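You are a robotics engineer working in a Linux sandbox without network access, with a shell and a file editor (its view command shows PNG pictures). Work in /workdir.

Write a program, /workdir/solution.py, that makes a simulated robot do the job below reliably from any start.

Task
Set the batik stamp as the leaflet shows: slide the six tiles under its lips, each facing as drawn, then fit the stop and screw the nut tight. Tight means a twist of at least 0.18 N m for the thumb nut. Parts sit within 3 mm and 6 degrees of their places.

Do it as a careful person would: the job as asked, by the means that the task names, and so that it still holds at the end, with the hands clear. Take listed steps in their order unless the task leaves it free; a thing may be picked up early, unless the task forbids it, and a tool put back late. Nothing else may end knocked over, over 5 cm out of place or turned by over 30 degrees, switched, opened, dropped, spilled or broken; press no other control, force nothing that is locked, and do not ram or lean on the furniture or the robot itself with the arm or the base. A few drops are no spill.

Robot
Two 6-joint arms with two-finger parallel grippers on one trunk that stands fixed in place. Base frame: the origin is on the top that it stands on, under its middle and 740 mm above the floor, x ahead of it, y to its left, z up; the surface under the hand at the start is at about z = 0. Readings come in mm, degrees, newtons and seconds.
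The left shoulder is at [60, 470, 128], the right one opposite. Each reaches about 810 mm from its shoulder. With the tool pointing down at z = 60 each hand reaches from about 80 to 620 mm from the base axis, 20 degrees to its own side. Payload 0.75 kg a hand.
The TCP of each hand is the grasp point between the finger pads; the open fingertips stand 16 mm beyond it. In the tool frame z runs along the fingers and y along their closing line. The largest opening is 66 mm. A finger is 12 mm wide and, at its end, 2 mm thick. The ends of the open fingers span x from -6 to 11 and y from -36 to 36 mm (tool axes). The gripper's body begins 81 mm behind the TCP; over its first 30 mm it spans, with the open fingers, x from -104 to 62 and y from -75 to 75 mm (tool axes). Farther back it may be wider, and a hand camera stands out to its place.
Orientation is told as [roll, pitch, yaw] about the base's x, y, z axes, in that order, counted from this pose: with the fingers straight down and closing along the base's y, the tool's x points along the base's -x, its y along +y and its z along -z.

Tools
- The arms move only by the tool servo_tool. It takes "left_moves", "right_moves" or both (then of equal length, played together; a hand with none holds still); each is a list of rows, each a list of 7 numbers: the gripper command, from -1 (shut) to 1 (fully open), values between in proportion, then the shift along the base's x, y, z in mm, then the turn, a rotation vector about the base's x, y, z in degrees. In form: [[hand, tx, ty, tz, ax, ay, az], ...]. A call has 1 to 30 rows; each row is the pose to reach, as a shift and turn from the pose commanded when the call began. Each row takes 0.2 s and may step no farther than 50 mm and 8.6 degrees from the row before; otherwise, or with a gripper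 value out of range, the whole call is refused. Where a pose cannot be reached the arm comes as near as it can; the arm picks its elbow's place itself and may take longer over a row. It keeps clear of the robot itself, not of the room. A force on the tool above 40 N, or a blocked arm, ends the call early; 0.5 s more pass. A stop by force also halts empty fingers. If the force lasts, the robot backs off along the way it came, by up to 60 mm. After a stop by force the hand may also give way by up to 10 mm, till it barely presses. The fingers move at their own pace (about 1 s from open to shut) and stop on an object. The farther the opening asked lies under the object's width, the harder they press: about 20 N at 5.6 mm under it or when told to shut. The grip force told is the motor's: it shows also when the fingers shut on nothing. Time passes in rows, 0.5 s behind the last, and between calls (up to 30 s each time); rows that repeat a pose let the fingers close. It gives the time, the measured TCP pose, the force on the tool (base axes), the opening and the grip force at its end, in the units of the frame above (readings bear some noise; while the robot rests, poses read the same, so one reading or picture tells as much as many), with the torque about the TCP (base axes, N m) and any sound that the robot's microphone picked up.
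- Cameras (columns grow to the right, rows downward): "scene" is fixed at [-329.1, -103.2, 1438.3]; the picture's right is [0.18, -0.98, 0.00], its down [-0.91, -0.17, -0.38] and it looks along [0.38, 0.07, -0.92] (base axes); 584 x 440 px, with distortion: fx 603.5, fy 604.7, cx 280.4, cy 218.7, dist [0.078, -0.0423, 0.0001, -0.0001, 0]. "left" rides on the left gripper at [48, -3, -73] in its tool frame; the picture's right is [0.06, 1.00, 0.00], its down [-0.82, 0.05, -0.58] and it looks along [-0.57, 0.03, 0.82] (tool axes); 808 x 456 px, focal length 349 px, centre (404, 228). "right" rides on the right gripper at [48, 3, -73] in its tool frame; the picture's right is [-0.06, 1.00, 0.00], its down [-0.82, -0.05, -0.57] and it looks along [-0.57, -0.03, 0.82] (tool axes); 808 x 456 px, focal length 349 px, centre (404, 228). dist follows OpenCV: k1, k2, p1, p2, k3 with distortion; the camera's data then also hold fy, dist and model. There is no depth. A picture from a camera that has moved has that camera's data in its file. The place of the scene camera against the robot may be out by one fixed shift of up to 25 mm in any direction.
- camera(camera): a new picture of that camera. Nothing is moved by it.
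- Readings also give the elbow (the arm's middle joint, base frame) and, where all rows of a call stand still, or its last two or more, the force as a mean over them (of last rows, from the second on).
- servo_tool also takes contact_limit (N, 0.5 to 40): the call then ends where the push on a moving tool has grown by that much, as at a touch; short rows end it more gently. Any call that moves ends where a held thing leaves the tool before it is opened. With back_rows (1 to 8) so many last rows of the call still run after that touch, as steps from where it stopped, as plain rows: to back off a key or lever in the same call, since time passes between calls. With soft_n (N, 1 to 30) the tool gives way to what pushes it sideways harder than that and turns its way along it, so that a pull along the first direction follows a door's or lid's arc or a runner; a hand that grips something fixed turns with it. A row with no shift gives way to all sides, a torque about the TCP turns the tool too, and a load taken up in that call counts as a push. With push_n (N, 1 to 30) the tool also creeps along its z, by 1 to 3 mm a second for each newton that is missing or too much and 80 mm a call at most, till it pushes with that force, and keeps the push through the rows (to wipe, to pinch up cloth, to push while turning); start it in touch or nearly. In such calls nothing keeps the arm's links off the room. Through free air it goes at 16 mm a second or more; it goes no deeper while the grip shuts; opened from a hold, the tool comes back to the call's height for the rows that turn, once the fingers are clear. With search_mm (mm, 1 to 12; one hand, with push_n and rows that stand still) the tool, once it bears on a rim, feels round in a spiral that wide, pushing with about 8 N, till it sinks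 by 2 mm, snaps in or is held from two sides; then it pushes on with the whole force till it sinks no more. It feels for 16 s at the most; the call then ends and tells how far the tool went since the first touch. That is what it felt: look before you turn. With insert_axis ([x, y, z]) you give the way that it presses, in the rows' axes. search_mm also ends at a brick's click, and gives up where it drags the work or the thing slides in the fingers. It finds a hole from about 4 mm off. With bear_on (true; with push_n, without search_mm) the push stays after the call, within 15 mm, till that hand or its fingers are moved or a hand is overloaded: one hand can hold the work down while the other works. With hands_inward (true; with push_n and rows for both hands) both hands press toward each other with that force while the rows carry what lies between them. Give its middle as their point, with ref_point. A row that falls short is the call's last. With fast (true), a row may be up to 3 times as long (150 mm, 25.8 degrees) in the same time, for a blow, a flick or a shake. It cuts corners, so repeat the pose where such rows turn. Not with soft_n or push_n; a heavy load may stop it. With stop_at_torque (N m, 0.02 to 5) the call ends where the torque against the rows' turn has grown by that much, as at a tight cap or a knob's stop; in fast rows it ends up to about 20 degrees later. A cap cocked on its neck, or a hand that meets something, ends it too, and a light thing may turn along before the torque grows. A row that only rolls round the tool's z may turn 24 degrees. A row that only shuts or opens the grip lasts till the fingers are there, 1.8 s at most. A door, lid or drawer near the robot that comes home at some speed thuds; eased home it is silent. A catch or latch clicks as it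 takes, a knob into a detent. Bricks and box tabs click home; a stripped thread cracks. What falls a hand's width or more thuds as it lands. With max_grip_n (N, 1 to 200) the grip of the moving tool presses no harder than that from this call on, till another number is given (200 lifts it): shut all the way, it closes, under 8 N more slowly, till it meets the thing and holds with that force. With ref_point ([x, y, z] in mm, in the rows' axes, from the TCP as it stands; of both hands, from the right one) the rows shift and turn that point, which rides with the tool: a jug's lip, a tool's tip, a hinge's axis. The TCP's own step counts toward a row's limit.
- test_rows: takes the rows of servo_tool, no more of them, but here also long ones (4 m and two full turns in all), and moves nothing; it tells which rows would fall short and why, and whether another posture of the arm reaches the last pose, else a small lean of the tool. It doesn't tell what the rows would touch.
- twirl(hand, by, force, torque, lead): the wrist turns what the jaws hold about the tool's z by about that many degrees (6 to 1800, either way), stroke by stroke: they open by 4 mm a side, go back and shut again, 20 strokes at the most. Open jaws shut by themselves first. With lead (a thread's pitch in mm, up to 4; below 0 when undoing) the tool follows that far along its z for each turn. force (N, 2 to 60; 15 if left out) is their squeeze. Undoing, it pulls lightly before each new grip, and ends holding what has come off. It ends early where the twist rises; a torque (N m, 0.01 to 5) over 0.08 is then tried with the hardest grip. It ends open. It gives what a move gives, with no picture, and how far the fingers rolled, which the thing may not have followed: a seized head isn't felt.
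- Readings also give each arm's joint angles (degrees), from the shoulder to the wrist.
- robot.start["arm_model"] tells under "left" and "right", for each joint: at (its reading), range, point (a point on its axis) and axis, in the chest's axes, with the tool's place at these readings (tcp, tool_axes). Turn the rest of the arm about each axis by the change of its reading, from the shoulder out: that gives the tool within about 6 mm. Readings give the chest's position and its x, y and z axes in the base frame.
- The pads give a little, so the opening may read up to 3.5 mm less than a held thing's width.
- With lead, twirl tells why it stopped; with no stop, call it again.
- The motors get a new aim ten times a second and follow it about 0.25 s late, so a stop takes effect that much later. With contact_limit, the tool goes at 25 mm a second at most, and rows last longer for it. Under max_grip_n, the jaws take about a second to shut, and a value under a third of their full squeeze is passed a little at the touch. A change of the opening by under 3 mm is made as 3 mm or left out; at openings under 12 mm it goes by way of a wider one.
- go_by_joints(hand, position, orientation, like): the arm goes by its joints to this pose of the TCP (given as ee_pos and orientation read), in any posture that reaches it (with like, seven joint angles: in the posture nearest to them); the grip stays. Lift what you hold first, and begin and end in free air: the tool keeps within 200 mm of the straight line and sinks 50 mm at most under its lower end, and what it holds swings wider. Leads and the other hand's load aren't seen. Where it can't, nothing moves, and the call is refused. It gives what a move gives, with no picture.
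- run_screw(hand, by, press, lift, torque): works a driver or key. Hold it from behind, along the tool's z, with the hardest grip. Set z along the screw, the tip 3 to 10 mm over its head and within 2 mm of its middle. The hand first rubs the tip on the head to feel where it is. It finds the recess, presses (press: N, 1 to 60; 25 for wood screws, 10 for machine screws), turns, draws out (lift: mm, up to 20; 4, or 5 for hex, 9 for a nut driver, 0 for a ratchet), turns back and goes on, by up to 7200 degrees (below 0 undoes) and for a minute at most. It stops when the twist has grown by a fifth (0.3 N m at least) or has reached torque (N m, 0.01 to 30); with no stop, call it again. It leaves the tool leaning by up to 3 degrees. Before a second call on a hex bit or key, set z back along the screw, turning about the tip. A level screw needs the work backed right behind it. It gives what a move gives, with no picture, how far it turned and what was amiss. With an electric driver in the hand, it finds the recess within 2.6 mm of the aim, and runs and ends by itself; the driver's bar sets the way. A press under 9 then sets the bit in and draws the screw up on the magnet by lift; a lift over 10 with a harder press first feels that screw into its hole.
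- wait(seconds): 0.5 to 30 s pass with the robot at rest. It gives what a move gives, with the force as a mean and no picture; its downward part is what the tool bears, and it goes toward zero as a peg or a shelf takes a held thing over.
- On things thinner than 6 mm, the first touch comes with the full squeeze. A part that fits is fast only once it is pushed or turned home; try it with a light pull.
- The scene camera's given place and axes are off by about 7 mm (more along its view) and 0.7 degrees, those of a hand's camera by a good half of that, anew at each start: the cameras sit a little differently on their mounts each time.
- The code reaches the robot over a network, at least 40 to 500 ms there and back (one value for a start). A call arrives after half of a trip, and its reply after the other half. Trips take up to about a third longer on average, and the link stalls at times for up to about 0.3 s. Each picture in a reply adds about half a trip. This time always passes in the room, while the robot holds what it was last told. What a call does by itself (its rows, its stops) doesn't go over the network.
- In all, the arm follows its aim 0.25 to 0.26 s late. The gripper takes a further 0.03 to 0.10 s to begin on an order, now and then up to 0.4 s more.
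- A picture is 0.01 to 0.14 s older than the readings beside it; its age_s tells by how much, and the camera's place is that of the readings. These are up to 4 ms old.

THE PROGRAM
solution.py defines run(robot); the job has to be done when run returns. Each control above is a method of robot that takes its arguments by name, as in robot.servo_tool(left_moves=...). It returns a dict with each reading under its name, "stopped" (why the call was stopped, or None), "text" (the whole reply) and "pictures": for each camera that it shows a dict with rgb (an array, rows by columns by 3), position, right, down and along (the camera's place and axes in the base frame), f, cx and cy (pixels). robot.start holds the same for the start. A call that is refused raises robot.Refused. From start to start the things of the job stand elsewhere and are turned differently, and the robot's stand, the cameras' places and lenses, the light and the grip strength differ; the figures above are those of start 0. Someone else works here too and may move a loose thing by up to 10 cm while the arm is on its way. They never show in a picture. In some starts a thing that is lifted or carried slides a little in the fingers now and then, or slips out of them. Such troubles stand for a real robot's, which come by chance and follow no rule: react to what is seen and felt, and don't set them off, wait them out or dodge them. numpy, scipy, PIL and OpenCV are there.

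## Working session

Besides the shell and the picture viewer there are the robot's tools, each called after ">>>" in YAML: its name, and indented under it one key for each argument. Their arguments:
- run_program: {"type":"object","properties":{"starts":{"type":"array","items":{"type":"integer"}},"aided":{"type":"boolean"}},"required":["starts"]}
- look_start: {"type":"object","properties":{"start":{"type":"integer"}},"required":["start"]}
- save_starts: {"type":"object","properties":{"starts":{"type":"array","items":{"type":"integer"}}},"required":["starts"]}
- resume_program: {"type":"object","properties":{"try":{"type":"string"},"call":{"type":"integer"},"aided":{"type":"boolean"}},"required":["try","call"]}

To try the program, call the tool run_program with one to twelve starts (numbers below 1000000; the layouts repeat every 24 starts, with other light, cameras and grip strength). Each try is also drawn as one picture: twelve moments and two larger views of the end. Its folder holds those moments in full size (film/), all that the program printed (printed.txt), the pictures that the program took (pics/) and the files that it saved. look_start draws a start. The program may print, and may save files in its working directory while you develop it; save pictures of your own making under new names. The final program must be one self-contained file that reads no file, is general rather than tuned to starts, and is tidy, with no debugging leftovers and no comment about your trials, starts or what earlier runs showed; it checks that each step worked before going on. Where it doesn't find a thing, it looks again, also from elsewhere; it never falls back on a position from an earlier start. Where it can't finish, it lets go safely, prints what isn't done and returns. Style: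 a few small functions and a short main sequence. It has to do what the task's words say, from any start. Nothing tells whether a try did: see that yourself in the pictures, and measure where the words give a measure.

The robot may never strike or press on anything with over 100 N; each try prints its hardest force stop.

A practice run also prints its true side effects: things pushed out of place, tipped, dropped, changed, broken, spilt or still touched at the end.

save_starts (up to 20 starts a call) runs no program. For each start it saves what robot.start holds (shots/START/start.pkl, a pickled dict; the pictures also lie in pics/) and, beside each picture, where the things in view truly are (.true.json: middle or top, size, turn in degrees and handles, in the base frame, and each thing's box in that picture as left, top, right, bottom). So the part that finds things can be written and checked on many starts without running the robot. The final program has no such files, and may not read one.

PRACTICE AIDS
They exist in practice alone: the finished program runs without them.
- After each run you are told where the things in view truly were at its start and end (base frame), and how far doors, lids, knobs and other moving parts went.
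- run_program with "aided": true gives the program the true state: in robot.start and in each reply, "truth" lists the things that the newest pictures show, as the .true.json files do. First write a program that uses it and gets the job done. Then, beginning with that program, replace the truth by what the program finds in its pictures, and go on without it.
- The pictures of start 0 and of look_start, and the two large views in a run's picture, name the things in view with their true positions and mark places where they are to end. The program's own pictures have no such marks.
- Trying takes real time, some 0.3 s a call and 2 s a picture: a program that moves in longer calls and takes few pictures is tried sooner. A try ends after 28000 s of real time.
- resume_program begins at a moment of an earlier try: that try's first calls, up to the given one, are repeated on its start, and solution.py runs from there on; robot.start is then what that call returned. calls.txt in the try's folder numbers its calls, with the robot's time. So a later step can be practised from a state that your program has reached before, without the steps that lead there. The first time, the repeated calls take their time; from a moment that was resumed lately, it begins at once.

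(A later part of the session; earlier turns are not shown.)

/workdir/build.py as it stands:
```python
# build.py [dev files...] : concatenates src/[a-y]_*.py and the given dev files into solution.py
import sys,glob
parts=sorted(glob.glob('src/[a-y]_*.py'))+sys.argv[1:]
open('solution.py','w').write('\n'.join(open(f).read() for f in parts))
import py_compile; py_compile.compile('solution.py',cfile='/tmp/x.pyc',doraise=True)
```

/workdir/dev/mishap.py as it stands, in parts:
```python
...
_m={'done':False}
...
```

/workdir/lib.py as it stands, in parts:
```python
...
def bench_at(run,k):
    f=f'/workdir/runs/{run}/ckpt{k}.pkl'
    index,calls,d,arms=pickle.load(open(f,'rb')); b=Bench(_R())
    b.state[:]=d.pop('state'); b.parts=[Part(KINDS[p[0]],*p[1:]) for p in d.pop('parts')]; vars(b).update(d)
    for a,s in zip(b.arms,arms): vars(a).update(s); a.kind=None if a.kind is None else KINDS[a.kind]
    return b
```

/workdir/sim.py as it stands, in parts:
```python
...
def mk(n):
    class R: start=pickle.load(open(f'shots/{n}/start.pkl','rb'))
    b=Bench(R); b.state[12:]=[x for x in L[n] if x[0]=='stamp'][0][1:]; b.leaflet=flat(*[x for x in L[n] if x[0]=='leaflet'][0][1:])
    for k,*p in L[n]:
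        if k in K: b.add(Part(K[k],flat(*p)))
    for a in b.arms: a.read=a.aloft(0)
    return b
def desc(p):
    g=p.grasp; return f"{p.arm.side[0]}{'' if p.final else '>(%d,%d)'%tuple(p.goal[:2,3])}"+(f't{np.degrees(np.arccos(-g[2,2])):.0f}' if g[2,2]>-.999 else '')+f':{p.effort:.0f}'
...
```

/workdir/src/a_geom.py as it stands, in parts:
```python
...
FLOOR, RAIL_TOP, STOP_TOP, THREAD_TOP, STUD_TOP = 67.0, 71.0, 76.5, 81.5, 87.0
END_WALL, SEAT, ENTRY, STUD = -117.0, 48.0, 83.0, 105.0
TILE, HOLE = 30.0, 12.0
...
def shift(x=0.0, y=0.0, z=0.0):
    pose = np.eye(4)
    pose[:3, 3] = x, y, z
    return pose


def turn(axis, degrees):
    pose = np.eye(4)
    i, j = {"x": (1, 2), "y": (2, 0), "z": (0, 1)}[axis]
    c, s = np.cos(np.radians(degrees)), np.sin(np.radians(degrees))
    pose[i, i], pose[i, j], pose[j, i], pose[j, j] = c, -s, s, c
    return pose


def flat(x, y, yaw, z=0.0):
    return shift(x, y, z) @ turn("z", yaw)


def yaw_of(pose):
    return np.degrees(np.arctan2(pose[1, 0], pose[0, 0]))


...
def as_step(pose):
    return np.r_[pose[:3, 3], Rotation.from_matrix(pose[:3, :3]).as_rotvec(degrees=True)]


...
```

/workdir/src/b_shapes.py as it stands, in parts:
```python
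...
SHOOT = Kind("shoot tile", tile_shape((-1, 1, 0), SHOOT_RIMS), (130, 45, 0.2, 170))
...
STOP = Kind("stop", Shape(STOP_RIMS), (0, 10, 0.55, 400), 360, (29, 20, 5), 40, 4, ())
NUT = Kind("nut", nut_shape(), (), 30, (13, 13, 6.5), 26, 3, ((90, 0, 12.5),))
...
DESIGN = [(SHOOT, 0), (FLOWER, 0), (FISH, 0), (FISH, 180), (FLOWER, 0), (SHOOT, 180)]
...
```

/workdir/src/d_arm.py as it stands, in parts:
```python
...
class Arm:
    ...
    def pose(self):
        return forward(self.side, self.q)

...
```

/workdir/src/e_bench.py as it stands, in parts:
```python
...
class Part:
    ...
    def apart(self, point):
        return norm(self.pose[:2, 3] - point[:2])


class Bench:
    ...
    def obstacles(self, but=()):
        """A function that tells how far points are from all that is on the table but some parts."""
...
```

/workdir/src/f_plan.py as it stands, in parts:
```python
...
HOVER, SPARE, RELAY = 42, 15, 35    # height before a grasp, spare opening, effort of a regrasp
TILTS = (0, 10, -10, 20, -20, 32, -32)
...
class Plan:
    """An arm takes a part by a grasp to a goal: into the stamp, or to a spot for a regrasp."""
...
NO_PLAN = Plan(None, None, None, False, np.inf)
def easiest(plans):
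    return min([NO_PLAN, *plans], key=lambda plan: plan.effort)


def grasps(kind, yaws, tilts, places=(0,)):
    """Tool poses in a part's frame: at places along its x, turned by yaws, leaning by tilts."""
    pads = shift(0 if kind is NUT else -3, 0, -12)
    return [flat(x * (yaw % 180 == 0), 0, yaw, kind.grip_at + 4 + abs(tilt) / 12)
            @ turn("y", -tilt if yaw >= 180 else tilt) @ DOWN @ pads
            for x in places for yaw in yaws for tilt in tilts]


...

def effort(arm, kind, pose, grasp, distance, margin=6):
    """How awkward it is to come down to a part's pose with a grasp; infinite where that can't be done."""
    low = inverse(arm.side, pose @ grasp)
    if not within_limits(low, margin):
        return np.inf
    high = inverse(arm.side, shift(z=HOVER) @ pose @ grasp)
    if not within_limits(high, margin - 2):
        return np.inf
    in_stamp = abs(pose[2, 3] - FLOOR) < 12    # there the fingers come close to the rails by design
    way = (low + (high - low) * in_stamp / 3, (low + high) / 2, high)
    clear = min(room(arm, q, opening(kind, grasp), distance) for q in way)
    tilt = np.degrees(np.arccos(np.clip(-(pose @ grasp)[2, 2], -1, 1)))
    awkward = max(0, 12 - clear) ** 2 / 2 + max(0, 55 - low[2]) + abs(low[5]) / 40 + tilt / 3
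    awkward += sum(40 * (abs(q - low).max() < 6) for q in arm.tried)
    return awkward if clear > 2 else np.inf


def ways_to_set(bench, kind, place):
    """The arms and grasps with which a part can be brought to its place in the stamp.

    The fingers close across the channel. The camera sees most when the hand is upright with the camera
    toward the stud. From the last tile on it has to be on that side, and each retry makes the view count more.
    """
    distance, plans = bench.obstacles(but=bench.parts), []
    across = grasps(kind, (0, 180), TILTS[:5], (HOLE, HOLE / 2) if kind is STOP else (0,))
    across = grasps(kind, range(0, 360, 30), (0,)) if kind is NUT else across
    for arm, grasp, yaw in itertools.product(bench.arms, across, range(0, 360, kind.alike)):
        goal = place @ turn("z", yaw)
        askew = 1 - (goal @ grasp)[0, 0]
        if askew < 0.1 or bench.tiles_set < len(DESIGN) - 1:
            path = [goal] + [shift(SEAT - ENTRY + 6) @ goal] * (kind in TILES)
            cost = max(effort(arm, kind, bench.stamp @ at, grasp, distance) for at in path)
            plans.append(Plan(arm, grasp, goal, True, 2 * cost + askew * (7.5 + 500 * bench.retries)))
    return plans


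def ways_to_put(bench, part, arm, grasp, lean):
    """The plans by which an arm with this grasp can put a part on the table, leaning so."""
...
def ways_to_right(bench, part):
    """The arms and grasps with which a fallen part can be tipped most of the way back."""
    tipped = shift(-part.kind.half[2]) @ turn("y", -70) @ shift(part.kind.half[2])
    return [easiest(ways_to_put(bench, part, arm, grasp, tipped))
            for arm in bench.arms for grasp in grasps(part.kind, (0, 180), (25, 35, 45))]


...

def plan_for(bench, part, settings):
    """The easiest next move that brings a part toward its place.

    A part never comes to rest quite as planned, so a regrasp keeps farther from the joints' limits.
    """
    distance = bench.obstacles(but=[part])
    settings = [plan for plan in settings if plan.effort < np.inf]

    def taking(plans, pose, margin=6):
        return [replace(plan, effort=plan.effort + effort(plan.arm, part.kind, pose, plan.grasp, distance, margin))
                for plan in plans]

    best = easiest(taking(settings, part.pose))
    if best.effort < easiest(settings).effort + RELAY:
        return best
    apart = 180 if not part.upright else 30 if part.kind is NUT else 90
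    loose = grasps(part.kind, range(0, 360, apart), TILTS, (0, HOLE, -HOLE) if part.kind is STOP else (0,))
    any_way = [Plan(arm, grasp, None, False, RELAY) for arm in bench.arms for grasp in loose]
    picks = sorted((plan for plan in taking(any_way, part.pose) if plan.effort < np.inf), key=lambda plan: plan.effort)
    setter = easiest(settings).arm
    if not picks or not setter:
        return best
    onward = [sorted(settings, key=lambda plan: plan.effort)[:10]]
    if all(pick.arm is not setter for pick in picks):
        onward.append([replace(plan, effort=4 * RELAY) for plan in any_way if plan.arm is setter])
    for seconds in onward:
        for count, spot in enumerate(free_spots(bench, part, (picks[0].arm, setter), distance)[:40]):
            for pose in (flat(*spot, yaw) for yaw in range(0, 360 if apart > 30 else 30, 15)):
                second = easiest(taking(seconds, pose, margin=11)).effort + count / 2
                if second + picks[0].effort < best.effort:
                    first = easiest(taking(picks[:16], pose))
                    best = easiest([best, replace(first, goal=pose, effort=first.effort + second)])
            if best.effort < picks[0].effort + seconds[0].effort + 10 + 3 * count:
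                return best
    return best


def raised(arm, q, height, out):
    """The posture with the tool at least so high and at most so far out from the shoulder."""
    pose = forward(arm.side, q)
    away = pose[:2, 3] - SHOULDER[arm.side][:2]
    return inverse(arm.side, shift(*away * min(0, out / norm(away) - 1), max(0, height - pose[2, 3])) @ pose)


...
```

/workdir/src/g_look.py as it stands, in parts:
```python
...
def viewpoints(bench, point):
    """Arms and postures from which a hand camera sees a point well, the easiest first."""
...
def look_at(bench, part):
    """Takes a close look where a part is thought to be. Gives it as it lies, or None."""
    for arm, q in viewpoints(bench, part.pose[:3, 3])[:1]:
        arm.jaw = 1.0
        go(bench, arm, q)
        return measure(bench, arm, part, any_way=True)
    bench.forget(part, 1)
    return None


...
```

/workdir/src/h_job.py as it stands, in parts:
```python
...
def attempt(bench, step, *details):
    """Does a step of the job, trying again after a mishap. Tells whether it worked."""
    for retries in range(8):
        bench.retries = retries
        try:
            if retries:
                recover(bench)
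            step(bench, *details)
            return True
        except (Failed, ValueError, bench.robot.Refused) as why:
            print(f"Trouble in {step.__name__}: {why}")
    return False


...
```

```bash
cd /workdir; python - <<'E'
def sub(f,a,b):
    s=open(f).read(); assert s.count(a)==1,(f,a,s.count(a)); open(f,'w').write(s.replace(a,b))
sub('src/f_plan.py','500 * bench.retries)))','500 * min(bench.retries, 2))))')
sub('src/f_plan.py','and each retry makes the view count more.','and on a retry the view counts more.')
sub('src/g_look.py','''    """Takes a close look where a part is thought to be. Gives it as it lies, or None."""
    for arm, q in viewpoints(bench, part.pose[:3, 3])[:1]:
''','''    """Looks closely where a part is thought to be, on later retries from elsewhere. Gives it as it lies, or None."""
    for arm, q in viewpoints(bench, part.pose[:3, 3])[:1 + bench.retries // 2][-1:]:
''')
sub('src/h_job.py','for retries in range(8):','for retries in range(12):')
E
awk 'length>120' src/*.py; nproc
cat > t32.py <<'E'
# planner closed loop with placing errors: parts at random yaws, upright or fallen, retries 0/2
from sim import *
from multiprocessing import Pool
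def trial(seed):
    rng=np.random.default_rng(seed); n=seed%24; b=mk(n); b.retries=int(rng.choice([0,1,2])); k=int(rng.integers(0,8)); b.tiles_set=min(k,6)
    kind,place=([(kk,flat(ENTRY,0,y,FLOOR)) for kk,y in DESIGN]+[(STOP,shift(STUD-HOLE,0,FLOOR)),(NUT,shift(STUD,0,THREAD_TOP))])[k]
    for kk,_ in DESIGN[:k]: b.parts.remove([p for p in b.parts if p.kind is kk][0])
    part=[p for p in b.parts if p.kind is kind][0]; part.pose=part.pose@turn('z',rng.uniform(0,360)); part.upright=kind is STOP or rng.random()<0.4
    st=ways_to_set(b,kind,place); s=f'{seed} L{n} {kind.name} up{int(part.upright)} r{b.retries}: '
    for i in range(10):
        p=plan_for(b,part,st if part.upright else ways_to_right(b,part))
        if p is NO_PLAN: return 99,s+'NOPLAN'
        s+=desc(p)+' '
        if p.final: return i+1,s
        if p.goal[2,2]<.9: part.upright=True
        part.pose=flat(*(p.goal[:2,3]+rng.normal(0,3,2)),yaw_of(p.goal)+rng.normal(0,2))
    return 10,s
R=Pool(8).map(trial,range(240)); print(np.unique([r[0] for r in R],return_counts=True))
for r in R:
    if r[0]>4: print(r[1])
E
export OMP_NUM_THREADS=1 OPENBLAS_NUM_THREADS=1; time timeout 560 python t32.py
```

```text
2
(array([  1,   2,   3,   4,  99]), array([ 76,  74,  56,  26,   8]))
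3 L3 shoot tile up0 r2: NOPLAN
102 L6 flower tile up0 r1: NOPLAN
135 L15 flower tile up0 r1: NOPLAN
150 L6 shoot tile up0 r1: NOPLAN
158 L14 nut up0 r1: NOPLAN
171 L3 shoot tile up0 r2: NOPLAN
197 L5 nut up0 r2: NOPLAN
230 L14 shoot tile up0 r1: NOPLAN
real	2m6.468s
user	4m7.731s
sys	0m1.954s
```

```bash
cd /workdir; export OMP_NUM_THREADS=1 OPENBLAS_NUM_THREADS=1; cat > t33.py <<'E'
import re,sys
src=open('t32.py').read().split('R=Pool')[0]; exec(src)
import lib
base=open('src/f_plan.py').read(); fn=base[base.index('def plan_for'):base.index('def raised')]
for name,code in (('margin 6',fn.replace('margin=11','margin=6')),('any side',fn.replace('180 if not part.upright else ','').replace("30 if part.kind is NUT else 90","30 if part.kind is NUT and part.upright else 90"))):
    exec(code,vars(lib)); plan_for=lib.plan_for; print(name)
    for seed in (3,102,135,150,158,171,197,230): print('  ',trial(seed)[1])
E
time python t33.py
```

```text
margin 6
   3 L3 shoot tile up0 r2: NOPLAN
   102 L6 flower tile up0 r1: NOPLAN
   135 L15 flower tile up0 r1: NOPLAN
   150 L6 shoot tile up0 r1: NOPLAN
   158 L14 nut up0 r1: NOPLAN
   171 L3 shoot tile up0 r2: NOPLAN
   197 L5 nut up0 r2: NOPLAN
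   230 L14 shoot tile up0 r1: NOPLAN
any side
   3 L3 shoot tile up0 r2: l>(260,-30):62 r>(174,-201)t25:26 r:1 
   102 L6 flower tile up0 r1: r>(230,-330)t20:75 r>(230,-320)t25:26 r:23 
   135 L15 flower tile up0 r1: r>(260,-30)t10:70 r>(251,-214)t25:25 r:22 
   150 L6 shoot tile up0 r1: r>(200,-270)t20:86 r>(225,-278)t45:25 rt10:22 
   158 L14 nut up0 r1: r>(200,-240)t20:76 r>(196,-242)t45:26 r:3 
   171 L3 shoot tile up0 r2: l>(230,-30):63 l>(389,420)t25:25 l>(230,-30):44 r:2 
   197 L5 nut up0 r2: r>(230,-30)t32:99 l>(232,116)t45:26 l>(260,0):41 r:3 
   230 L14 shoot tile up0 r1: l>(200,240)t10:93 l>(209,240)t25:26 l>(230,30):39 r:1 
real	0m30.159s
user	0m29.955s
sys	0m0.204s
```

```bash
cd /workdir; export OMP_NUM_THREADS=1 OPENBLAS_NUM_THREADS=1; python - <<'E'
def sub(f,a,b):
    s=open(f).read(); assert s.count(a)==1,(f,a,s.count(a)); open(f,'w').write(s.replace(a,b))
sub('src/f_plan.py','''    apart = 180 if not part.upright else 30 if part.kind is NUT else 90
''','''    apart = 30 if part.kind is NUT and part.upright else 90
''')
sub('src/f_plan.py','''    any_way = [Plan(arm, grasp, None, False, RELAY) for arm in bench.arms for grasp in loose]
''','''    last_resort = 0 if part.upright else 4 * RELAY    # a fallen part, taken by its top and its foot
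    any_way = [Plan(arm, grasp, None, False, RELAY + last_resort * abs(grasp[0, 1]))
               for arm in bench.arms for grasp in loose]
''')
sub('src/f_plan.py','[replace(plan, effort=4 * RELAY) for plan in any_way if plan.arm is setter]','[replace(plan, effort=plan.effort + 3 * RELAY) for plan in any_way if plan.arm is setter]')
E
awk 'length>120' src/*.py; time timeout 560 python t32.py
sed "s/^_MODES=.*/_MODES=['side','flange']/" dev/mishap.py > dev/mishap2.py
cat >> dev/mishap2.py <<'E'
_pf=plan_for
def plan_for(bench,part,settings):
    if not part.upright and not _m.get('ends'):
        _m['ends']=1; dist=bench.obstacles(but=[part])
        p=easiest([Plan(a,g,None,False,effort(a,part.kind,part.pose,g,dist)) for a in bench.arms for g in grasps(part.kind,(90,270),TILTS)])
        q=easiest(ways_to_put(bench,part,p.arm,p.grasp,np.eye(4))); print('END TO END'); return q
    return _pf(bench,part,settings)
E
python build.py dev/mishap2.py dev/trace.py
```

```text
(array([ 1,  2,  3,  4]), array([ 76,  74,  61,  29]))
real	2m7.778s
user	4m11.208s
sys	0m2.004s
```

>>> run_program:
  starts: [168,169,170,171,172,173,174,175,176,177,178,179]

```text
start 168: the program ran to its end; ended at 324 s after 197 calls; force stops 0; side effects: none; picture: runs/038_start168/film.png
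truly, at the start (base frame, mm): shoot tile middle [65.0, 247.0, 15.0], turned -8.0 degrees; flower tile middle [240.0, 226.0, 15.0], turned -4.0 degrees; fish tile middle [290.0, 484.0, 15.0], turned 5.0 degrees; fish tile middle [128.0, -95.0, 15.0], turned 3.0 degrees; flower tile middle [203.0, 298.0, 15.0], turned 169.0 degrees; shoot tile middle [107.0, 317.0, 15.0], turned -168.0 degrees; end stop middle [359.0, -185.0, 5.0], turned -108.0 degrees; thumb nut middle [274.0, 50.0, 7.0], turned -84.0 degrees; leaflet middle [423.0, 192.0, 133.0], turned -84.0 degrees; stamp back middle [140.0, 100.0, 49.0], turned -90.0 degrees
truly, at the end (base frame, mm): shoot tile middle [65.0, 247.0, 15.0], turned -8.0 degrees; flower tile middle [140.0, 55.0, 81.0], turned 90.0 degrees; fish tile middle [290.0, 484.0, 15.0], turned 5.0 degrees; fish tile middle [128.0, -95.0, 15.0], turned 3.0 degrees; flower tile middle [247.0, 322.0, 15.0], turned -120.0 degrees; shoot tile middle [140.0, 85.0, 81.0], turned -90.0 degrees; end stop middle [359.0, -185.0, 5.0], turned -108.0 degrees; thumb nut middle [274.0, 50.0, 7.0], turned -84.0 degrees; leaflet middle [423.0, 192.0, 133.0], turned -84.0 degrees; stamp back middle [140.0, 100.0, 49.0], turned -90.0 degrees
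DROPPED flange
Trouble in set_tile: provoked drop

start 169: the program ran to its end; ended at 260 s after 161 calls; force stops 0; side effects: none; picture: runs/038_start169/film.png
truly, at the start (base frame, mm): shoot tile middle [235.0, -65.0, 15.0], turned -3.0 degrees; flower tile middle [44.0, -175.0, 15.0], turned 35.0 degrees; fish tile middle [205.0, 114.0, 15.0], turned 74.0 degrees; fish tile middle [240.0, -172.0, 15.0], turned -93.0 degrees; flower tile middle [183.0, 264.0, 15.0], turned -146.0 degrees; shoot tile middle [339.0, 185.0, 15.0], turned -48.0 degrees; end stop middle [354.0, -401.0, 5.0], turned -134.0 degrees; thumb nut middle [259.0, -338.0, 7.0], turned 62.0 degrees; leaflet middle [400.0, -100.0, 133.0], turned -92.0 degrees; stamp back middle [140.0, -100.0, 49.0], turned -90.0 degrees
truly, at the end (base frame, mm): shoot tile middle [140.0, -117.0, 81.0], turned -91.0 degrees; flower tile middle [140.0, -147.0, 81.0], turned 89.0 degrees; fish tile middle [205.0, 114.0, 15.0], turned 74.0 degrees; fish tile middle [240.0, -172.0, 15.0], turned -93.0 degrees; flower tile middle [183.0, 264.0, 15.0], turned -146.0 degrees; shoot tile middle [339.0, 185.0, 15.0], turned -48.0 degrees; end stop middle [354.0, -401.0, 5.0], turned -134.0 degrees; thumb nut middle [259.0, -338.0, 7.0], turned 62.0 degrees; stamp back middle [140.0, -100.0, 49.0], turned -90.0 degrees; leaflet middle [400.0, -100.0, 133.0], turned -92.0 degrees
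DROPPED flange
Trouble in set_tile: provoked drop

start 170: the program ran to its end; ended at 296 s after 166 calls; force stops 0; side effects: none; picture: runs/038_start170/film.png
truly, at the start (base frame, mm): shoot tile middle [479.0, -56.0, 15.0], turned -144.0 degrees; flower tile middle [477.0, 297.0, 15.0], turned 166.0 degrees; fish tile middle [356.0, -127.0, 15.0], turned -156.0 degrees; fish tile middle [202.0, 369.0, 15.0], turned 108.0 degrees; flower tile middle [550.0, -190.0, 15.0], turned -121.0 degrees; shoot tile middle [516.0, -121.0, 15.0], turned -128.0 degrees; end stop middle [477.0, 175.0, 5.0], turned -20.0 degrees; thumb nut middle [352.0, 457.0, 7.0], turned 87.0 degrees; leaflet middle [174.0, 6.0, 133.0], turned 86.0 degrees; stamp back middle [360.0, 100.0, 49.0], turned 90.0 degrees
truly, at the end (base frame, mm): shoot tile middle [360.0, 117.0, 81.0], turned 90.0 degrees; flower tile middle [361.0, 147.0, 81.0], turned 90.0 degrees; fish tile middle [356.0, -127.0, 15.0], turned -156.0 degrees; fish tile middle [202.0, 369.0, 15.0], turned 108.0 degrees; flower tile middle [550.0, -190.0, 15.0], turned -121.0 degrees; shoot tile middle [516.0, -121.0, 15.0], turned -128.0 degrees; end stop middle [477.0, 175.0, 5.0], turned -20.0 degrees; thumb nut middle [352.0, 457.0, 7.0], turned 87.0 degrees
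DROPPED side
Trouble in set_tile: provoked drop

start 171: the program ran to its end; ended at 384 s after 198 calls; force stops 0; side effects: none; picture: runs/038_start171/film.png
truly, at the start (base frame, mm): shoot tile middle [225.0, 336.0, 15.0], turned 15.0 degrees; flower tile middle [279.0, -211.0, 15.0], turned 9.0 degrees; fish tile middle [53.0, 162.0, 15.0], turned 156.0 degrees; fish tile middle [104.0, -112.0, 15.0], turned 42.0 degrees; flower tile middle [98.0, 270.0, 15.0], turned 20.0 degrees; shoot tile middle [221.0, 209.0, 15.0], turned 169.0 degrees; end stop middle [257.0, 39.0, 5.0], turned -62.0 degrees; thumb nut middle [188.0, -98.0, 7.0], turned -30.0 degrees; leaflet middle [421.0, 112.0, 133.0], turned -94.0 degrees; stamp back middle [140.0, 100.0, 49.0], turned -90.0 degrees
truly, at the end (base frame, mm): shoot tile middle [225.0, 336.0, 15.0], turned 15.0 degrees; flower tile middle [263.0, -207.0, 17.0], turned 60.0 degrees; fish tile middle [53.0, 162.0, 15.0], turned 156.0 degrees; fish tile middle [104.0, -112.0, 15.0], turned 42.0 degrees; flower tile middle [140.0, 52.0, 81.0], turned -90.0 degrees; shoot tile middle [140.0, 82.0, 81.0], turned -90.0 degrees; end stop middle [257.0, 39.0, 5.0], turned -62.0 degrees; thumb nut middle [188.0, -98.0, 7.0], turned -30.0 degrees; stamp back middle [140.0, 100.0, 49.0], turned -90.0 degrees
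Trouble in set_tile: the right arm did not get there (stopped in row 6 (right hand): the held thing left the tool; the commanded pose is now the measured one)
END TO END

start 172: the program ran to its end; ended at 241 s after 143 calls; force stops 0; side effects: none; picture: runs/038_start172/film.png
truly, at the start (base frame, mm): shoot tile middle [260.0, -259.0, 15.0], turned -124.0 degrees; flower tile middle [262.0, 193.0, 15.0], turned -84.0 degrees; fish tile middle [288.0, -402.0, 15.0], turned 28.0 degrees; fish tile middle [-2.0, 268.0, 15.0], turned 51.0 degrees; flower tile middle [121.0, -227.0, 15.0], turned -66.0 degrees; shoot tile middle [-19.0, -163.0, 15.0], turned -1.0 degrees; end stop middle [9.0, 139.0, 5.0], turned -30.0 degrees; thumb nut middle [201.0, 340.0, 7.0], turned -146.0 degrees
truly, at the end (base frame, mm): shoot tile middle [260.0, -259.0, 15.0], turned -124.0 degrees; flower tile middle [110.0, -6.0, 81.0], turned -90.0 degrees; fish tile middle [288.0, -402.0, 15.0], turned 28.0 degrees; fish tile middle [-2.0, 268.0, 15.0], turned 51.0 degrees; flower tile middle [121.0, -227.0, 15.0], turned -66.0 degrees; shoot tile middle [110.0, -36.0, 81.0], turned 90.0 degrees; end stop middle [9.0, 139.0, 5.0], turned -30.0 degrees; thumb nut middle [201.0, 340.0, 7.0], turned -146.0 degrees
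DROPPED side
Trouble in set_tile: provoked drop

start 173: the program ran to its end; ended at 288 s after 165 calls; force stops 0; side effects: none; picture: runs/038_start173/film.png
truly, at the start (base frame, mm): shoot tile middle [133.0, 163.0, 15.0], turned 64.0 degrees; flower tile middle [10.0, -146.0, 15.0], turned -166.0 degrees; fish tile middle [287.0, -103.0, 15.0], turned -51.0 degrees; fish tile middle [285.0, -230.0, 15.0], turned 160.0 degrees; flower tile middle [96.0, 103.0, 15.0], turned 60.0 degrees; shoot tile middle [-34.0, 152.0, 15.0], turned 157.0 degrees; end stop middle [32.0, -320.0, 5.0], turned 68.0 degrees; thumb nut middle [68.0, -160.0, 7.0], turned 23.0 degrees; leaflet middle [444.0, -149.0, 133.0], turned -85.0 degrees; stamp back middle [140.0, -100.0, 49.0], turned -90.0 degrees
truly, at the end (base frame, mm): shoot tile middle [133.0, 163.0, 15.0], turned 64.0 degrees; flower tile middle [141.0, -146.0, 81.0], turned 90.0 degrees; fish tile middle [287.0, -103.0, 15.0], turned -51.0 degrees; fish tile middle [285.0, -230.0, 15.0], turned 160.0 degrees; flower tile middle [96.0, 103.0, 15.0], turned 60.0 degrees; shoot tile middle [140.0, -115.0, 81.0], turned -90.0 degrees; end stop middle [32.0, -320.0, 5.0], turned 68.0 degrees; thumb nut middle [68.0, -160.0, 7.0], turned 23.0 degrees; stamp back middle [140.0, -100.0, 49.0], turned -90.0 degrees; leaflet middle [444.0, -149.0, 133.0], turned -85.0 degrees
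DROPPED side
Trouble in set_tile: provoked drop

start 174: the program ran to its end; ended at 411 s after 225 calls; force stops 0; side effects: none; picture: runs/038_start174/film.png
truly, at the start (base frame, mm): shoot tile middle [213.0, -3.0, 15.0], turned -35.0 degrees; flower tile middle [192.0, -403.0, 15.0], turned 66.0 degrees; fish tile middle [109.0, 119.0, 15.0], turned -104.0 degrees; fish tile middle [108.0, -307.0, 15.0], turned 44.0 degrees; flower tile middle [193.0, 143.0, 15.0], turned -109.0 degrees; shoot tile middle [230.0, 223.0, 15.0], turned 7.0 degrees; end stop middle [23.0, -317.0, 5.0], turned 159.0 degrees; thumb nut middle [80.0, -215.0, 7.0], turned -55.0 degrees; leaflet middle [426.0, -133.0, 133.0], turned -91.0 degrees; stamp back middle [140.0, -50.0, 49.0], turned -90.0 degrees
truly, at the end (base frame, mm): shoot tile middle [212.0, -3.0, 15.0], turned -33.0 degrees; flower tile middle [140.0, -96.0, 81.0], turned 90.0 degrees; fish tile middle [109.0, 119.0, 15.0], turned -104.0 degrees; fish tile middle [108.0, -307.0, 15.0], turned 44.0 degrees; flower tile middle [193.0, 143.0, 15.0], turned -109.0 degrees; shoot tile middle [140.0, -66.0, 81.0], turned -90.0 degrees; end stop middle [23.0, -317.0, 5.0], turned 159.0 degrees; thumb nut middle [80.0, -215.0, 7.0], turned -55.0 degrees; leaflet middle [426.0, -133.0, 133.0], turned -91.0 degrees
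Trouble in set_tile: the shoot tile can't be grasped
Trouble in set_tile: the left arm did not get there (stopped in row 6 (left hand): the held thing left the tool; the commanded pose is now the measured one)
Trouble in set_tile: the shoot tile can't be grasped
DROPPED side
Trouble in set_tile: provoked drop

start 175: the program ran to its end; ended at 241 s after 144 calls; force stops 0; side effects: none; picture: runs/038_start175/film.png
truly, at the start (base frame, mm): shoot tile middle [244.0, 337.0, 15.0], turned 104.0 degrees; flower tile middle [265.0, -231.0, 15.0], turned -159.0 degrees; fish tile middle [216.0, 77.0, 15.0], turned 156.0 degrees; fish tile middle [49.0, -180.0, 15.0], turned -72.0 degrees; flower tile middle [18.0, 241.0, 15.0], turned 126.0 degrees; shoot tile middle [-19.0, 178.0, 15.0], turned 154.0 degrees; end stop middle [156.0, -350.0, 5.0], turned 148.0 degrees; thumb nut middle [131.0, -190.0, 7.0], turned 88.0 degrees; leaflet middle [427.0, 56.0, 133.0], turned -87.0 degrees
truly, at the end (base frame, mm): shoot tile middle [244.0, 337.0, 15.0], turned 104.0 degrees; flower tile middle [140.0, -47.0, 81.0], turned 90.0 degrees; fish tile middle [216.0, 77.0, 15.0], turned 156.0 degrees; fish tile middle [49.0, -180.0, 15.0], turned -72.0 degrees; flower tile middle [18.0, 241.0, 15.0], turned 126.0 degrees; shoot tile middle [140.0, -17.0, 81.0], turned -90.0 degrees; end stop middle [156.0, -350.0, 5.0], turned 148.0 degrees; thumb nut middle [131.0, -190.0, 7.0], turned 88.0 degrees
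DROPPED flange
Trouble in set_tile: provoked drop

start 176: the program ran to its end; ended at 314 s after 196 calls; force stops 0; side effects: none; picture: runs/038_start176/film.png
truly, at the start (base frame, mm): shoot tile middle [274.0, 132.0, 15.0], turned -89.0 degrees; flower tile middle [22.0, -306.0, 15.0], turned -167.0 degrees; fish tile middle [11.0, 235.0, 15.0], turned -58.0 degrees; fish tile middle [150.0, -115.0, 15.0], turned -118.0 degrees; flower tile middle [109.0, 297.0, 15.0], turned 74.0 degrees; shoot tile middle [192.0, 271.0, 15.0], turned -76.0 degrees; end stop middle [141.0, -225.0, 5.0], turned -125.0 degrees; thumb nut middle [240.0, -80.0, 7.0], turned -133.0 degrees; leaflet middle [446.0, 104.0, 133.0], turned -82.0 degrees
truly, at the end (base frame, mm): shoot tile middle [141.0, 82.0, 81.0], turned -90.0 degrees; flower tile middle [141.0, 52.0, 81.0], turned -90.0 degrees; fish tile middle [11.0, 235.0, 15.0], turned -58.0 degrees; fish tile middle [150.0, -115.0, 15.0], turned -118.0 degrees; flower tile middle [109.0, 297.0, 15.0], turned 74.0 degrees; shoot tile middle [192.0, 271.0, 15.0], turned -76.0 degrees; end stop middle [141.0, -225.0, 5.0], turned -125.0 degrees; thumb nut middle [240.0, -80.0, 7.0], turned -133.0 degrees; stamp back middle [140.0, 100.0, 49.0], turned -90.0 degrees
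Trouble in set_tile: the left arm did not get there (stopped in row 7 (left hand): the held thing left the tool; the commanded pose is now the measured one)
DROPPED side
Trouble in set_tile: provoked drop

start 177: the program crashed; ended at 241 s after 126 calls; force stops 0; side effects: none; picture: runs/038_start177/film.png
truly, at the start (base frame, mm): shoot tile middle [99.0, 271.0, 15.0], turned 29.0 degrees; flower tile middle [220.0, -143.0, 15.0], turned -104.0 degrees; fish tile middle [99.0, 144.0, 15.0], turned -156.0 degrees; fish tile middle [248.0, -300.0, 15.0], turned -44.0 degrees; flower tile middle [259.0, 47.0, 15.0], turned -68.0 degrees; shoot tile middle [30.0, 174.0, 15.0], turned -142.0 degrees; end stop middle [233.0, -69.0, 5.0], turned -84.0 degrees; thumb nut middle [87.0, -294.0, 7.0], turned -20.0 degrees; leaflet middle [419.0, -54.0, 133.0], turned -95.0 degrees
truly, at the end (base frame, mm): shoot tile middle [99.0, 271.0, 15.0], turned 29.0 degrees; flower tile middle [220.0, -143.0, 15.0], turned -104.0 degrees; fish tile middle [99.0, 144.0, 15.0], turned -156.0 degrees; fish tile middle [248.0, -300.0, 15.0], turned -44.0 degrees; flower tile middle [259.0, 47.0, 15.0], turned -68.0 degrees; shoot tile middle [292.0, -80.0, 15.0], turned 166.0 degrees; end stop middle [233.0, -69.0, 5.0], turned -84.0 degrees; thumb nut middle [87.0, -294.0, 7.0], turned -20.0 degrees; leaflet middle [419.0, -54.0, 133.0], turned -94.0 degrees; stamp back middle [140.0, -100.0, 49.0], turned -90.0 degrees
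Trouble in set_tile: the right arm did not get there (stopped in row 16 (right hand): the held thing left the tool; the commanded pose is now the measured one)
Traceback (most recent call last):
  File "solution.py", line 1668, in run
    def run(robot): _run(_Proxy(robot))
                    ~~~~^^^^^^^^^^^^^^^
  File "solution.py", line 1504, in run
    while steps and attempt(bench, *steps[0][1:]):
                    ~~~~~~~^^^^^^^^^^^^^^^^^^^^^^
  File "solution.py", line 1492, in attempt
    step(bench, *details)
    ~~~~^^^^^^^^^^^^^^^^^
  File "solution.py", line 1663, in w
    return fn(b,*a)
  File "solution.py", line 1588, in w
    try: r=fn(*a,**k)
           ~~^^^^^^^^
  File "solution.py", line 1552, in set_tile
    if bench.tiles_set<2: _st(bench,*a); _m['n']=1
                          ~~~^^^^^^^^^^
  File "solution.py", line 1360, in set_tile
    arm, goal = bring(bench, kind, flat(ENTRY, 0, yaw, FLOOR), shift(z=31))
                ~~~~~^^^^^^^^^^^^^^^^^^^^^^^^^^^^^^^^^^^^^^^^^^^^^^^^^^^^^^
  File "solution.py", line 1543, in bring
    r=_bring(bench,*a)
  File "solution.py", line 1335, in bring
    plan = fetch(bench, kind, place)
  File "solution.py", line 1281, in fetch
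    plan = plan_for(bench, part, settings if part.upright else ways_to_right(bench, part))
  File "solution.py", line 1588, in w
    try: r=fn(*a,**k)
           ~~^^^^^^^^
  File "solution.py", line 1560, in plan_for
    q=easiest(ways_to_put(bench,part,p.arm,p.grasp,np.eye(4))); print('END TO END'); return q
              ~~~~~~~~~~~^^^^^^^^^^^^^^^^^^^^^^^^^^^^^^^^^^^^
  File "solution.py", line 822, in ways_to_put
    goals = [flat(*spot, yaw) @ lean for spot in free_spots(bench, part, [arm], distance)[:24:2]
                                                 ~~~~~~~~~~^^^^^^^^^^^^^^^^^^^^^^^^^^^^^^
  File "solution.py", line 845, in free_spots
    reach = np.array([norm(spots[:, :2] - SHOULDER[arm.side][:2], axis=1) for arm in arms]).max(0)
                                                   ^^^^^^^^
AttributeError: 'NoneType' object has no attribute 'side'

start 178: the program ran to its end; ended at 273 s after 159 calls; force stops 0; side effects: none; picture: runs/038_start178/film.png
truly, at the start (base frame, mm): shoot tile middle [151.0, 212.0, 15.0], turned -138.0 degrees; flower tile middle [218.0, -257.0, 15.0], turned 116.0 degrees; fish tile middle [217.0, -9.0, 15.0], turned 63.0 degrees; fish tile middle [233.0, -180.0, 15.0], turned 8.0 degrees; flower tile middle [138.0, 303.0, 15.0], turned 1.0 degrees; shoot tile middle [223.0, 118.0, 15.0], turned -85.0 degrees; end stop middle [410.0, -379.0, 5.0], turned -175.0 degrees; thumb nut middle [46.0, -302.0, 7.0], turned -44.0 degrees; stamp back middle [140.0, -100.0, 49.0], turned -90.0 degrees; leaflet middle [441.0, -79.0, 133.0], turned -81.0 degrees
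truly, at the end (base frame, mm): shoot tile middle [151.0, 212.0, 15.0], turned -138.0 degrees; flower tile middle [140.0, -148.0, 81.0], turned -90.0 degrees; fish tile middle [217.0, -9.0, 15.0], turned 63.0 degrees; fish tile middle [233.0, -180.0, 15.0], turned 8.0 degrees; flower tile middle [138.0, 303.0, 15.0], turned 1.0 degrees; shoot tile middle [140.0, -118.0, 81.0], turned -90.0 degrees; end stop middle [410.0, -379.0, 5.0], turned -175.0 degrees; thumb nut middle [46.0, -302.0, 7.0], turned -44.0 degrees; stamp back middle [140.0, -100.0, 49.0], turned -90.0 degrees
DROPPED side
Trouble in set_tile: provoked drop

start 179: the program ran to its end; ended at 360 s after 178 calls; force stops 0; side effects: none; picture: runs/038_start179/film.png
truly, at the start (base frame, mm): shoot tile middle [224.0, -74.0, 15.0], turned 108.0 degrees; flower tile middle [200.0, -327.0, 15.0], turned -64.0 degrees; fish tile middle [178.0, 324.0, 15.0], turned -13.0 degrees; fish tile middle [195.0, -249.0, 15.0], turned 4.0 degrees; flower tile middle [130.0, 172.0, 15.0], turned 58.0 degrees; shoot tile middle [254.0, 142.0, 15.0], turned 4.0 degrees; end stop middle [276.0, -225.0, 5.0], turned 95.0 degrees; thumb nut middle [-7.0, -315.0, 7.0], turned 24.0 degrees; leaflet middle [413.0, 24.0, 133.0], turned -91.0 degrees; stamp back middle [140.0, 0.0, 49.0], turned -90.0 degrees
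truly, at the end (base frame, mm): shoot tile middle [140.0, -18.0, 81.0], turned -90.0 degrees; flower tile middle [140.0, -48.0, 81.0], turned 90.0 degrees; fish tile middle [178.0, 324.0, 15.0], turned -13.0 degrees; fish tile middle [195.0, -249.0, 15.0], turned 4.0 degrees; flower tile middle [130.0, 172.0, 15.0], turned 58.0 degrees; shoot tile middle [254.0, 142.0, 15.0], turned 4.0 degrees; end stop middle [276.0, -225.0, 5.0], turned 95.0 degrees; thumb nut middle [-7.0, -315.0, 7.0], turned 24.0 degrees
DROPPED flange
Trouble in set_tile: provoked drop
```

```bash
cd /workdir; for s in 171 177; do echo == $s; grep -E "RAISED|= find|plan_for|pick_up|put_down|= measure|set_gap|CKPT|TEXT" runs/038_start$s/trace.txt | cut -c1-190 | tail -42; done; grep -c FALLEN runs/038_start*/trace.txt
```

```text
== 171
 93   160    = set_gap F[-0.5  4.0 -1.0] gap 45.1
 94   162  CKPT 2
 98   172    = measure <flower tile [ 272.8 -212.7   -0.0] 8>
 98   172   = find <flower tile [ 272.8 -212.7   -0.0] 8>
 98   172   = plan_for <right g[  3.0   0.0  28.0   0.0 180.0   0.0] to [ 83.0   0.0  67.0   0.0   0.0 180.0] True 22>
101   180    = measure <flower tile [ 271.6 -213.2    0.1] 8>
105   187    = set_gap F[ 1.6 -0.1  1.6] gap 28.9
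112   204    TEXT servo_tool {} right joints allow a turn about the tool's z of: [100.0, -240.0] | stopped in row 6 (right hand): the held thing left the tool; the commanded pose is now the 
112   204   pick_up RAISED Failed('the right arm did not get there (stopped in row 6 (right hand): the held thing left the tool; the commanded pose is now the measured one)')
115   207   = set_gap F[-1.3 -3.6 -0.5] gap 11.9
119   214    = measure <flower tile [ 259.5 -212.1   -1.6] 161 FALLEN>
122   222    = measure <flower tile [ 259.5 -212.0   -2.4] 161 FALLEN>
122   222   = find <flower tile [ 259.5 -212.0   -2.4] 161 FALLEN>
122   222   = plan_for <right g[ -0.0  -3.0  28.0 127.3 127.3  -0.0] to [ 260.0 -210.0    0.0    0.0    0.0  150.0] False 0>
125   232    = measure <flower tile [ 259.4 -212.2   -0.5] 161 FALLEN>
128   240    = set_gap F[ 0.8  0.1 -0.6] gap 28.1
129   242   = pick_up True
129   242   put_down  right [ 260.0 -210.0    0.0    0.0    0.0  150.0]
135   253     = set_gap F[0.4 0.3 0.3] gap 45.1
139   259    = measure <flower tile [ 257.6 -209.0   -1.6] 149 FALLEN>
139   259   = find <flower tile [ 257.6 -209.0   -1.6] 149 FALLEN>
139   259   = plan_for <right g[   2.4   -0.0   30.2 -175.7    0.0   39.0] to [ 269.5 -210.0   13.6  103.2   -0.0  147.4] False 27>
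142   271    = measure None
142   271   = pick_up False
146   285    = measure <flower tile [ 98.2 268.3   1.2] 20>
146   285   = find <flower tile [ 98.2 268.3   1.2] 20>
146   285   = plan_for <left g[ -0.0  -3.0  28.0 127.3 127.3  -0.0] to [ 230.0  -60.0    0.0   -0.0   -0.0 -105.0] False 61>
149   289    = measure <flower tile [ 97.7 268.2   0.5] 20>
152   295    = set_gap F[ 1.1 -1.2  0.0] gap 28.9
153   298   = pick_up True
153   298   put_down  left [ 230.0  -60.0    0.0   -0.0   -0.0 -105.0]
160   313     = set_gap F[ 1.5 -3.7 -0.2] gap 45.1
166   330    = measure <flower tile [230.2 -57.7   1.4] 75>
166   330   = find <flower tile [230.2 -57.7   1.4] 75>
166   330   = plan_for <right g[  3.0   0.0  28.0   0.0 180.0   0.0] to [ 83.0   0.0  67.0   0.0   0.0 180.0] True 22>
169   334    = measure <flower tile [230.8 -57.3   1.1] 75>
173   342    = set_gap F[0.8 1.7 2.7] gap 28.9
174   344   = pick_up True
195   374    = set_gap F[0.4 1.6 0.4] gap 45.1
196   377  CKPT 3
196   377  CKPT 7
196   377  CKPT 8
== 177
  0     0  CKPT 0
 49    79  CKPT 1
 52    88    = measure <shoot tile [ 34.8 169.8  -0.1] -145>
 52    88   = find <shoot tile [ 34.8 169.8  -0.1] -145>
 52    88   = plan_for <left g[  3.0   0.0  28.0   0.0 180.0   0.0] to [170.0  90.0   0.0   0.0   0.0 -75.0] False 49>
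 55    93    = measure <shoot tile [ 33.6 169.7   1.3] -145>
 58    99    = set_gap F[ 0.2 -0.2  0.5] gap 28.8
 59   101   = pick_up True
 59   101   put_down  left [170.0  90.0   0.0   0.0   0.0 -75.0]
 64   112     = set_gap F[-0.1  3.2 -0.5] gap 44.8
 68   117    = measure <shoot tile [174.3  86.9   0.4] -74>
 68   117   = find <shoot tile [174.3  86.9   0.4] -74>
 68   117   = plan_for <right g[  -3.0    0.0   28.0 -180.0    0.0    0.0] to [83.0  0.0 67.0  0.0  0.0  0.0] True 11>
 73   132    = measure <shoot tile [170.6  90.0   1.0] -73>
 77   139    = set_gap F[-1.5 -8.1  0.1] gap 28.8
 78   141   = pick_up True
 79   146   TEXT servo_tool {} right joints allow a turn about the tool's z of: [190.0, -150.0] | stopped in row 16 (right hand): the held thing left the tool; the commanded pose is now the 
 79   146  set_tile RAISED Failed('the right arm did not get there (stopped in row 16 (right hand): the held thing left the tool; the commanded pose is now the measured one)')
 84   151    = measure None
 87   162    = measure None
 90   174    = measure None
126   241    = measure <shoot tile [295.4 -77.0  -2.2] 166 FALLEN>
126   241   = find <shoot tile [295.4 -77.0  -2.2] 166 FALLEN>
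126   241   plan_for RAISED AttributeError("'NoneType' object has no attribute 'side'")
runs/038_start168/trace.txt:0
runs/038_start169/trace.txt:0
runs/038_start170/trace.txt:0
runs/038_start171/trace.txt:6
runs/038_start172/trace.txt:0
runs/038_start173/trace.txt:0
runs/038_start174/trace.txt:0
runs/038_start175/trace.txt:0
runs/038_start176/trace.txt:0
runs/038_start177/trace.txt:2
runs/038_start178/trace.txt:0
runs/038_start179/trace.txt:0
```

View /workdir/runs/038_start177/film.png

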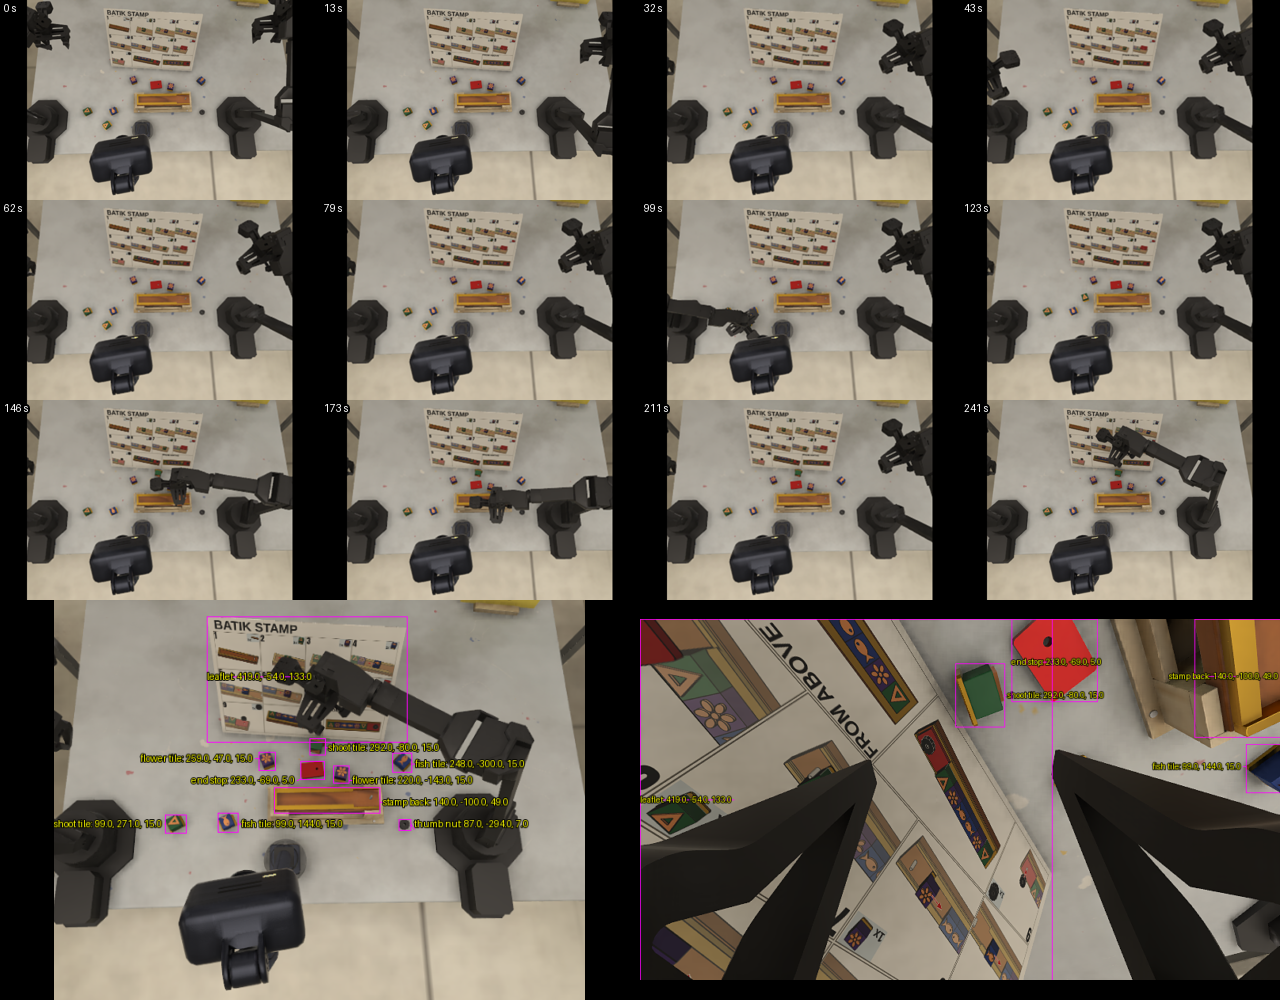

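```bash
cd /workdir; export OMP_NUM_THREADS=1 OPENBLAS_NUM_THREADS=1; python - <<'E'
from lib import *
b=bench_at('038_start177',1); b.retries=1
b.parts=[p for p in b.parts if not(p.kind is SHOOT and p.apart(np.array([34,170]))<40)]
part=Part(SHOOT,flat(295.4,-77,166,-2.2),upright=False); b.parts.append(part)
p=plan_for(b,part,ways_to_right(b,part)); print(p.effort, p.arm and p.arm.side, p.arm and (as_step(p.grasp),as_step(p.goal)))
E
grep -E "^14[0-2] " runs/038_start171/trace.txt | cut -c1-170; cat ov.py; python ov.py 038_start171 1 2 139 142
```

```text
25.91915510648881 left (array([   4.43,   -0.00,   30.47, -171.67,    0.00,   54.13]), array([230.00, 170.46,  13.63,  54.34, -54.34,  77.60]))
140   270    move 1 [ 15.59   5.98   6.07 -28.05  -4.90 113.56] short [-0.16  0.16  0.55  0.51 -0.12 -0.13] play [0.08 0.51 0.16 0.10 0.25 0.08]
142   271     fit flower tile <fit 44 0.21> [ 1.6 -0.2  8.0  0.1  0.0 -0.1]
142   271     fit flower tile <fit 45 0.21> [ 1.6 -0.1  8.0  0.1  0.0 -0.2]
142   271     fit flower tile <fit 45 0.21> [ 1.6 -0.1  8.0  0.1  0.0 -0.2]
142   271     fit <fit 54 0.32> [ 2.5 -0.3  4.3 -0.0  0.0  0.8]
142   271     fit <fit 54 0.32> [ 2.5 -0.3  4.3 -0.0  0.0  0.8]
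142   271     fit <fit 84 0.44> [-1.5  0.1 -0.2 -0.1 -0.2  0.9]
142   271     fit <fit 84 0.44> [-1.5  0.1 -0.2 -0.1 -0.2  0.9]
142   271     fit <fit 18 0.32> [-0.9 -1.3  1.0 -0.0  0.0  0.4]
142   271     fit flower tile <fit 56 0.22> [ -3.9  -1.7   2.6  -1.2 -26.9   2.4]
142   271     fit <fit 65 0.38> [ 5.2  2.0 12.6  9.8  3.1 -8.3]
142   271     fit <fit 65 0.38> [ 5.2  2.0 12.6  9.8  3.1 -8.3]
142   271     fit <fit 72 0.44> [ 3.3 -0.1  2.3  0.3 -5.7  0.5]
142   271     fit <fit 72 0.44> [ 3.3 -0.1  2.3  0.3 -5.7  0.5]
142   271     fit <fit 16 0.33> [-0.2 -1.4  2.2 -1.7  2.1  2.1]
142   271    = measure None
142   271   = pick_up False
# ov.py RUN scale cols calls... : pictures with the last fits of each call drawn in
from lib import *
import sys
run,sc,cols=sys.argv[1],float(sys.argv[2]),int(sys.argv[3]); ims=[]
SH={'stamp':STAMP,'mouth':MOUTH,'fingers':FINGERS,**{k.name:k.shape for k in KINDS}}
for n in map(int,sys.argv[4:]):
    v=shot(run,n); im=np.clip(255*(np.clip(v.rgb[...,::-1],0,255)/255)**.85,0,255).astype('u1').copy()
    last={f[1]:f for f in fits(run,n)}
    for name,f in last.items():
        if name in SH: draw(v,SH[name],f[2],im,col=(0,255,0) if name in('stamp','mouth') else (255,255,0),blockers=f[3])
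    im=im[:,130:680]; im=cv2.resize(im,None,fx=sc,fy=sc,interpolation=cv2.INTER_CUBIC); cv2.putText(im,str(n),(5,18),0,.6,(0,0,255),2); ims.append(im)
while len(ims)%cols: ims.append(0*ims[0])
cv2.imwrite('v/a.png',np.vstack([np.hstack(ims[k:k+cols]) for k in range(0,len(ims),cols)]))
```

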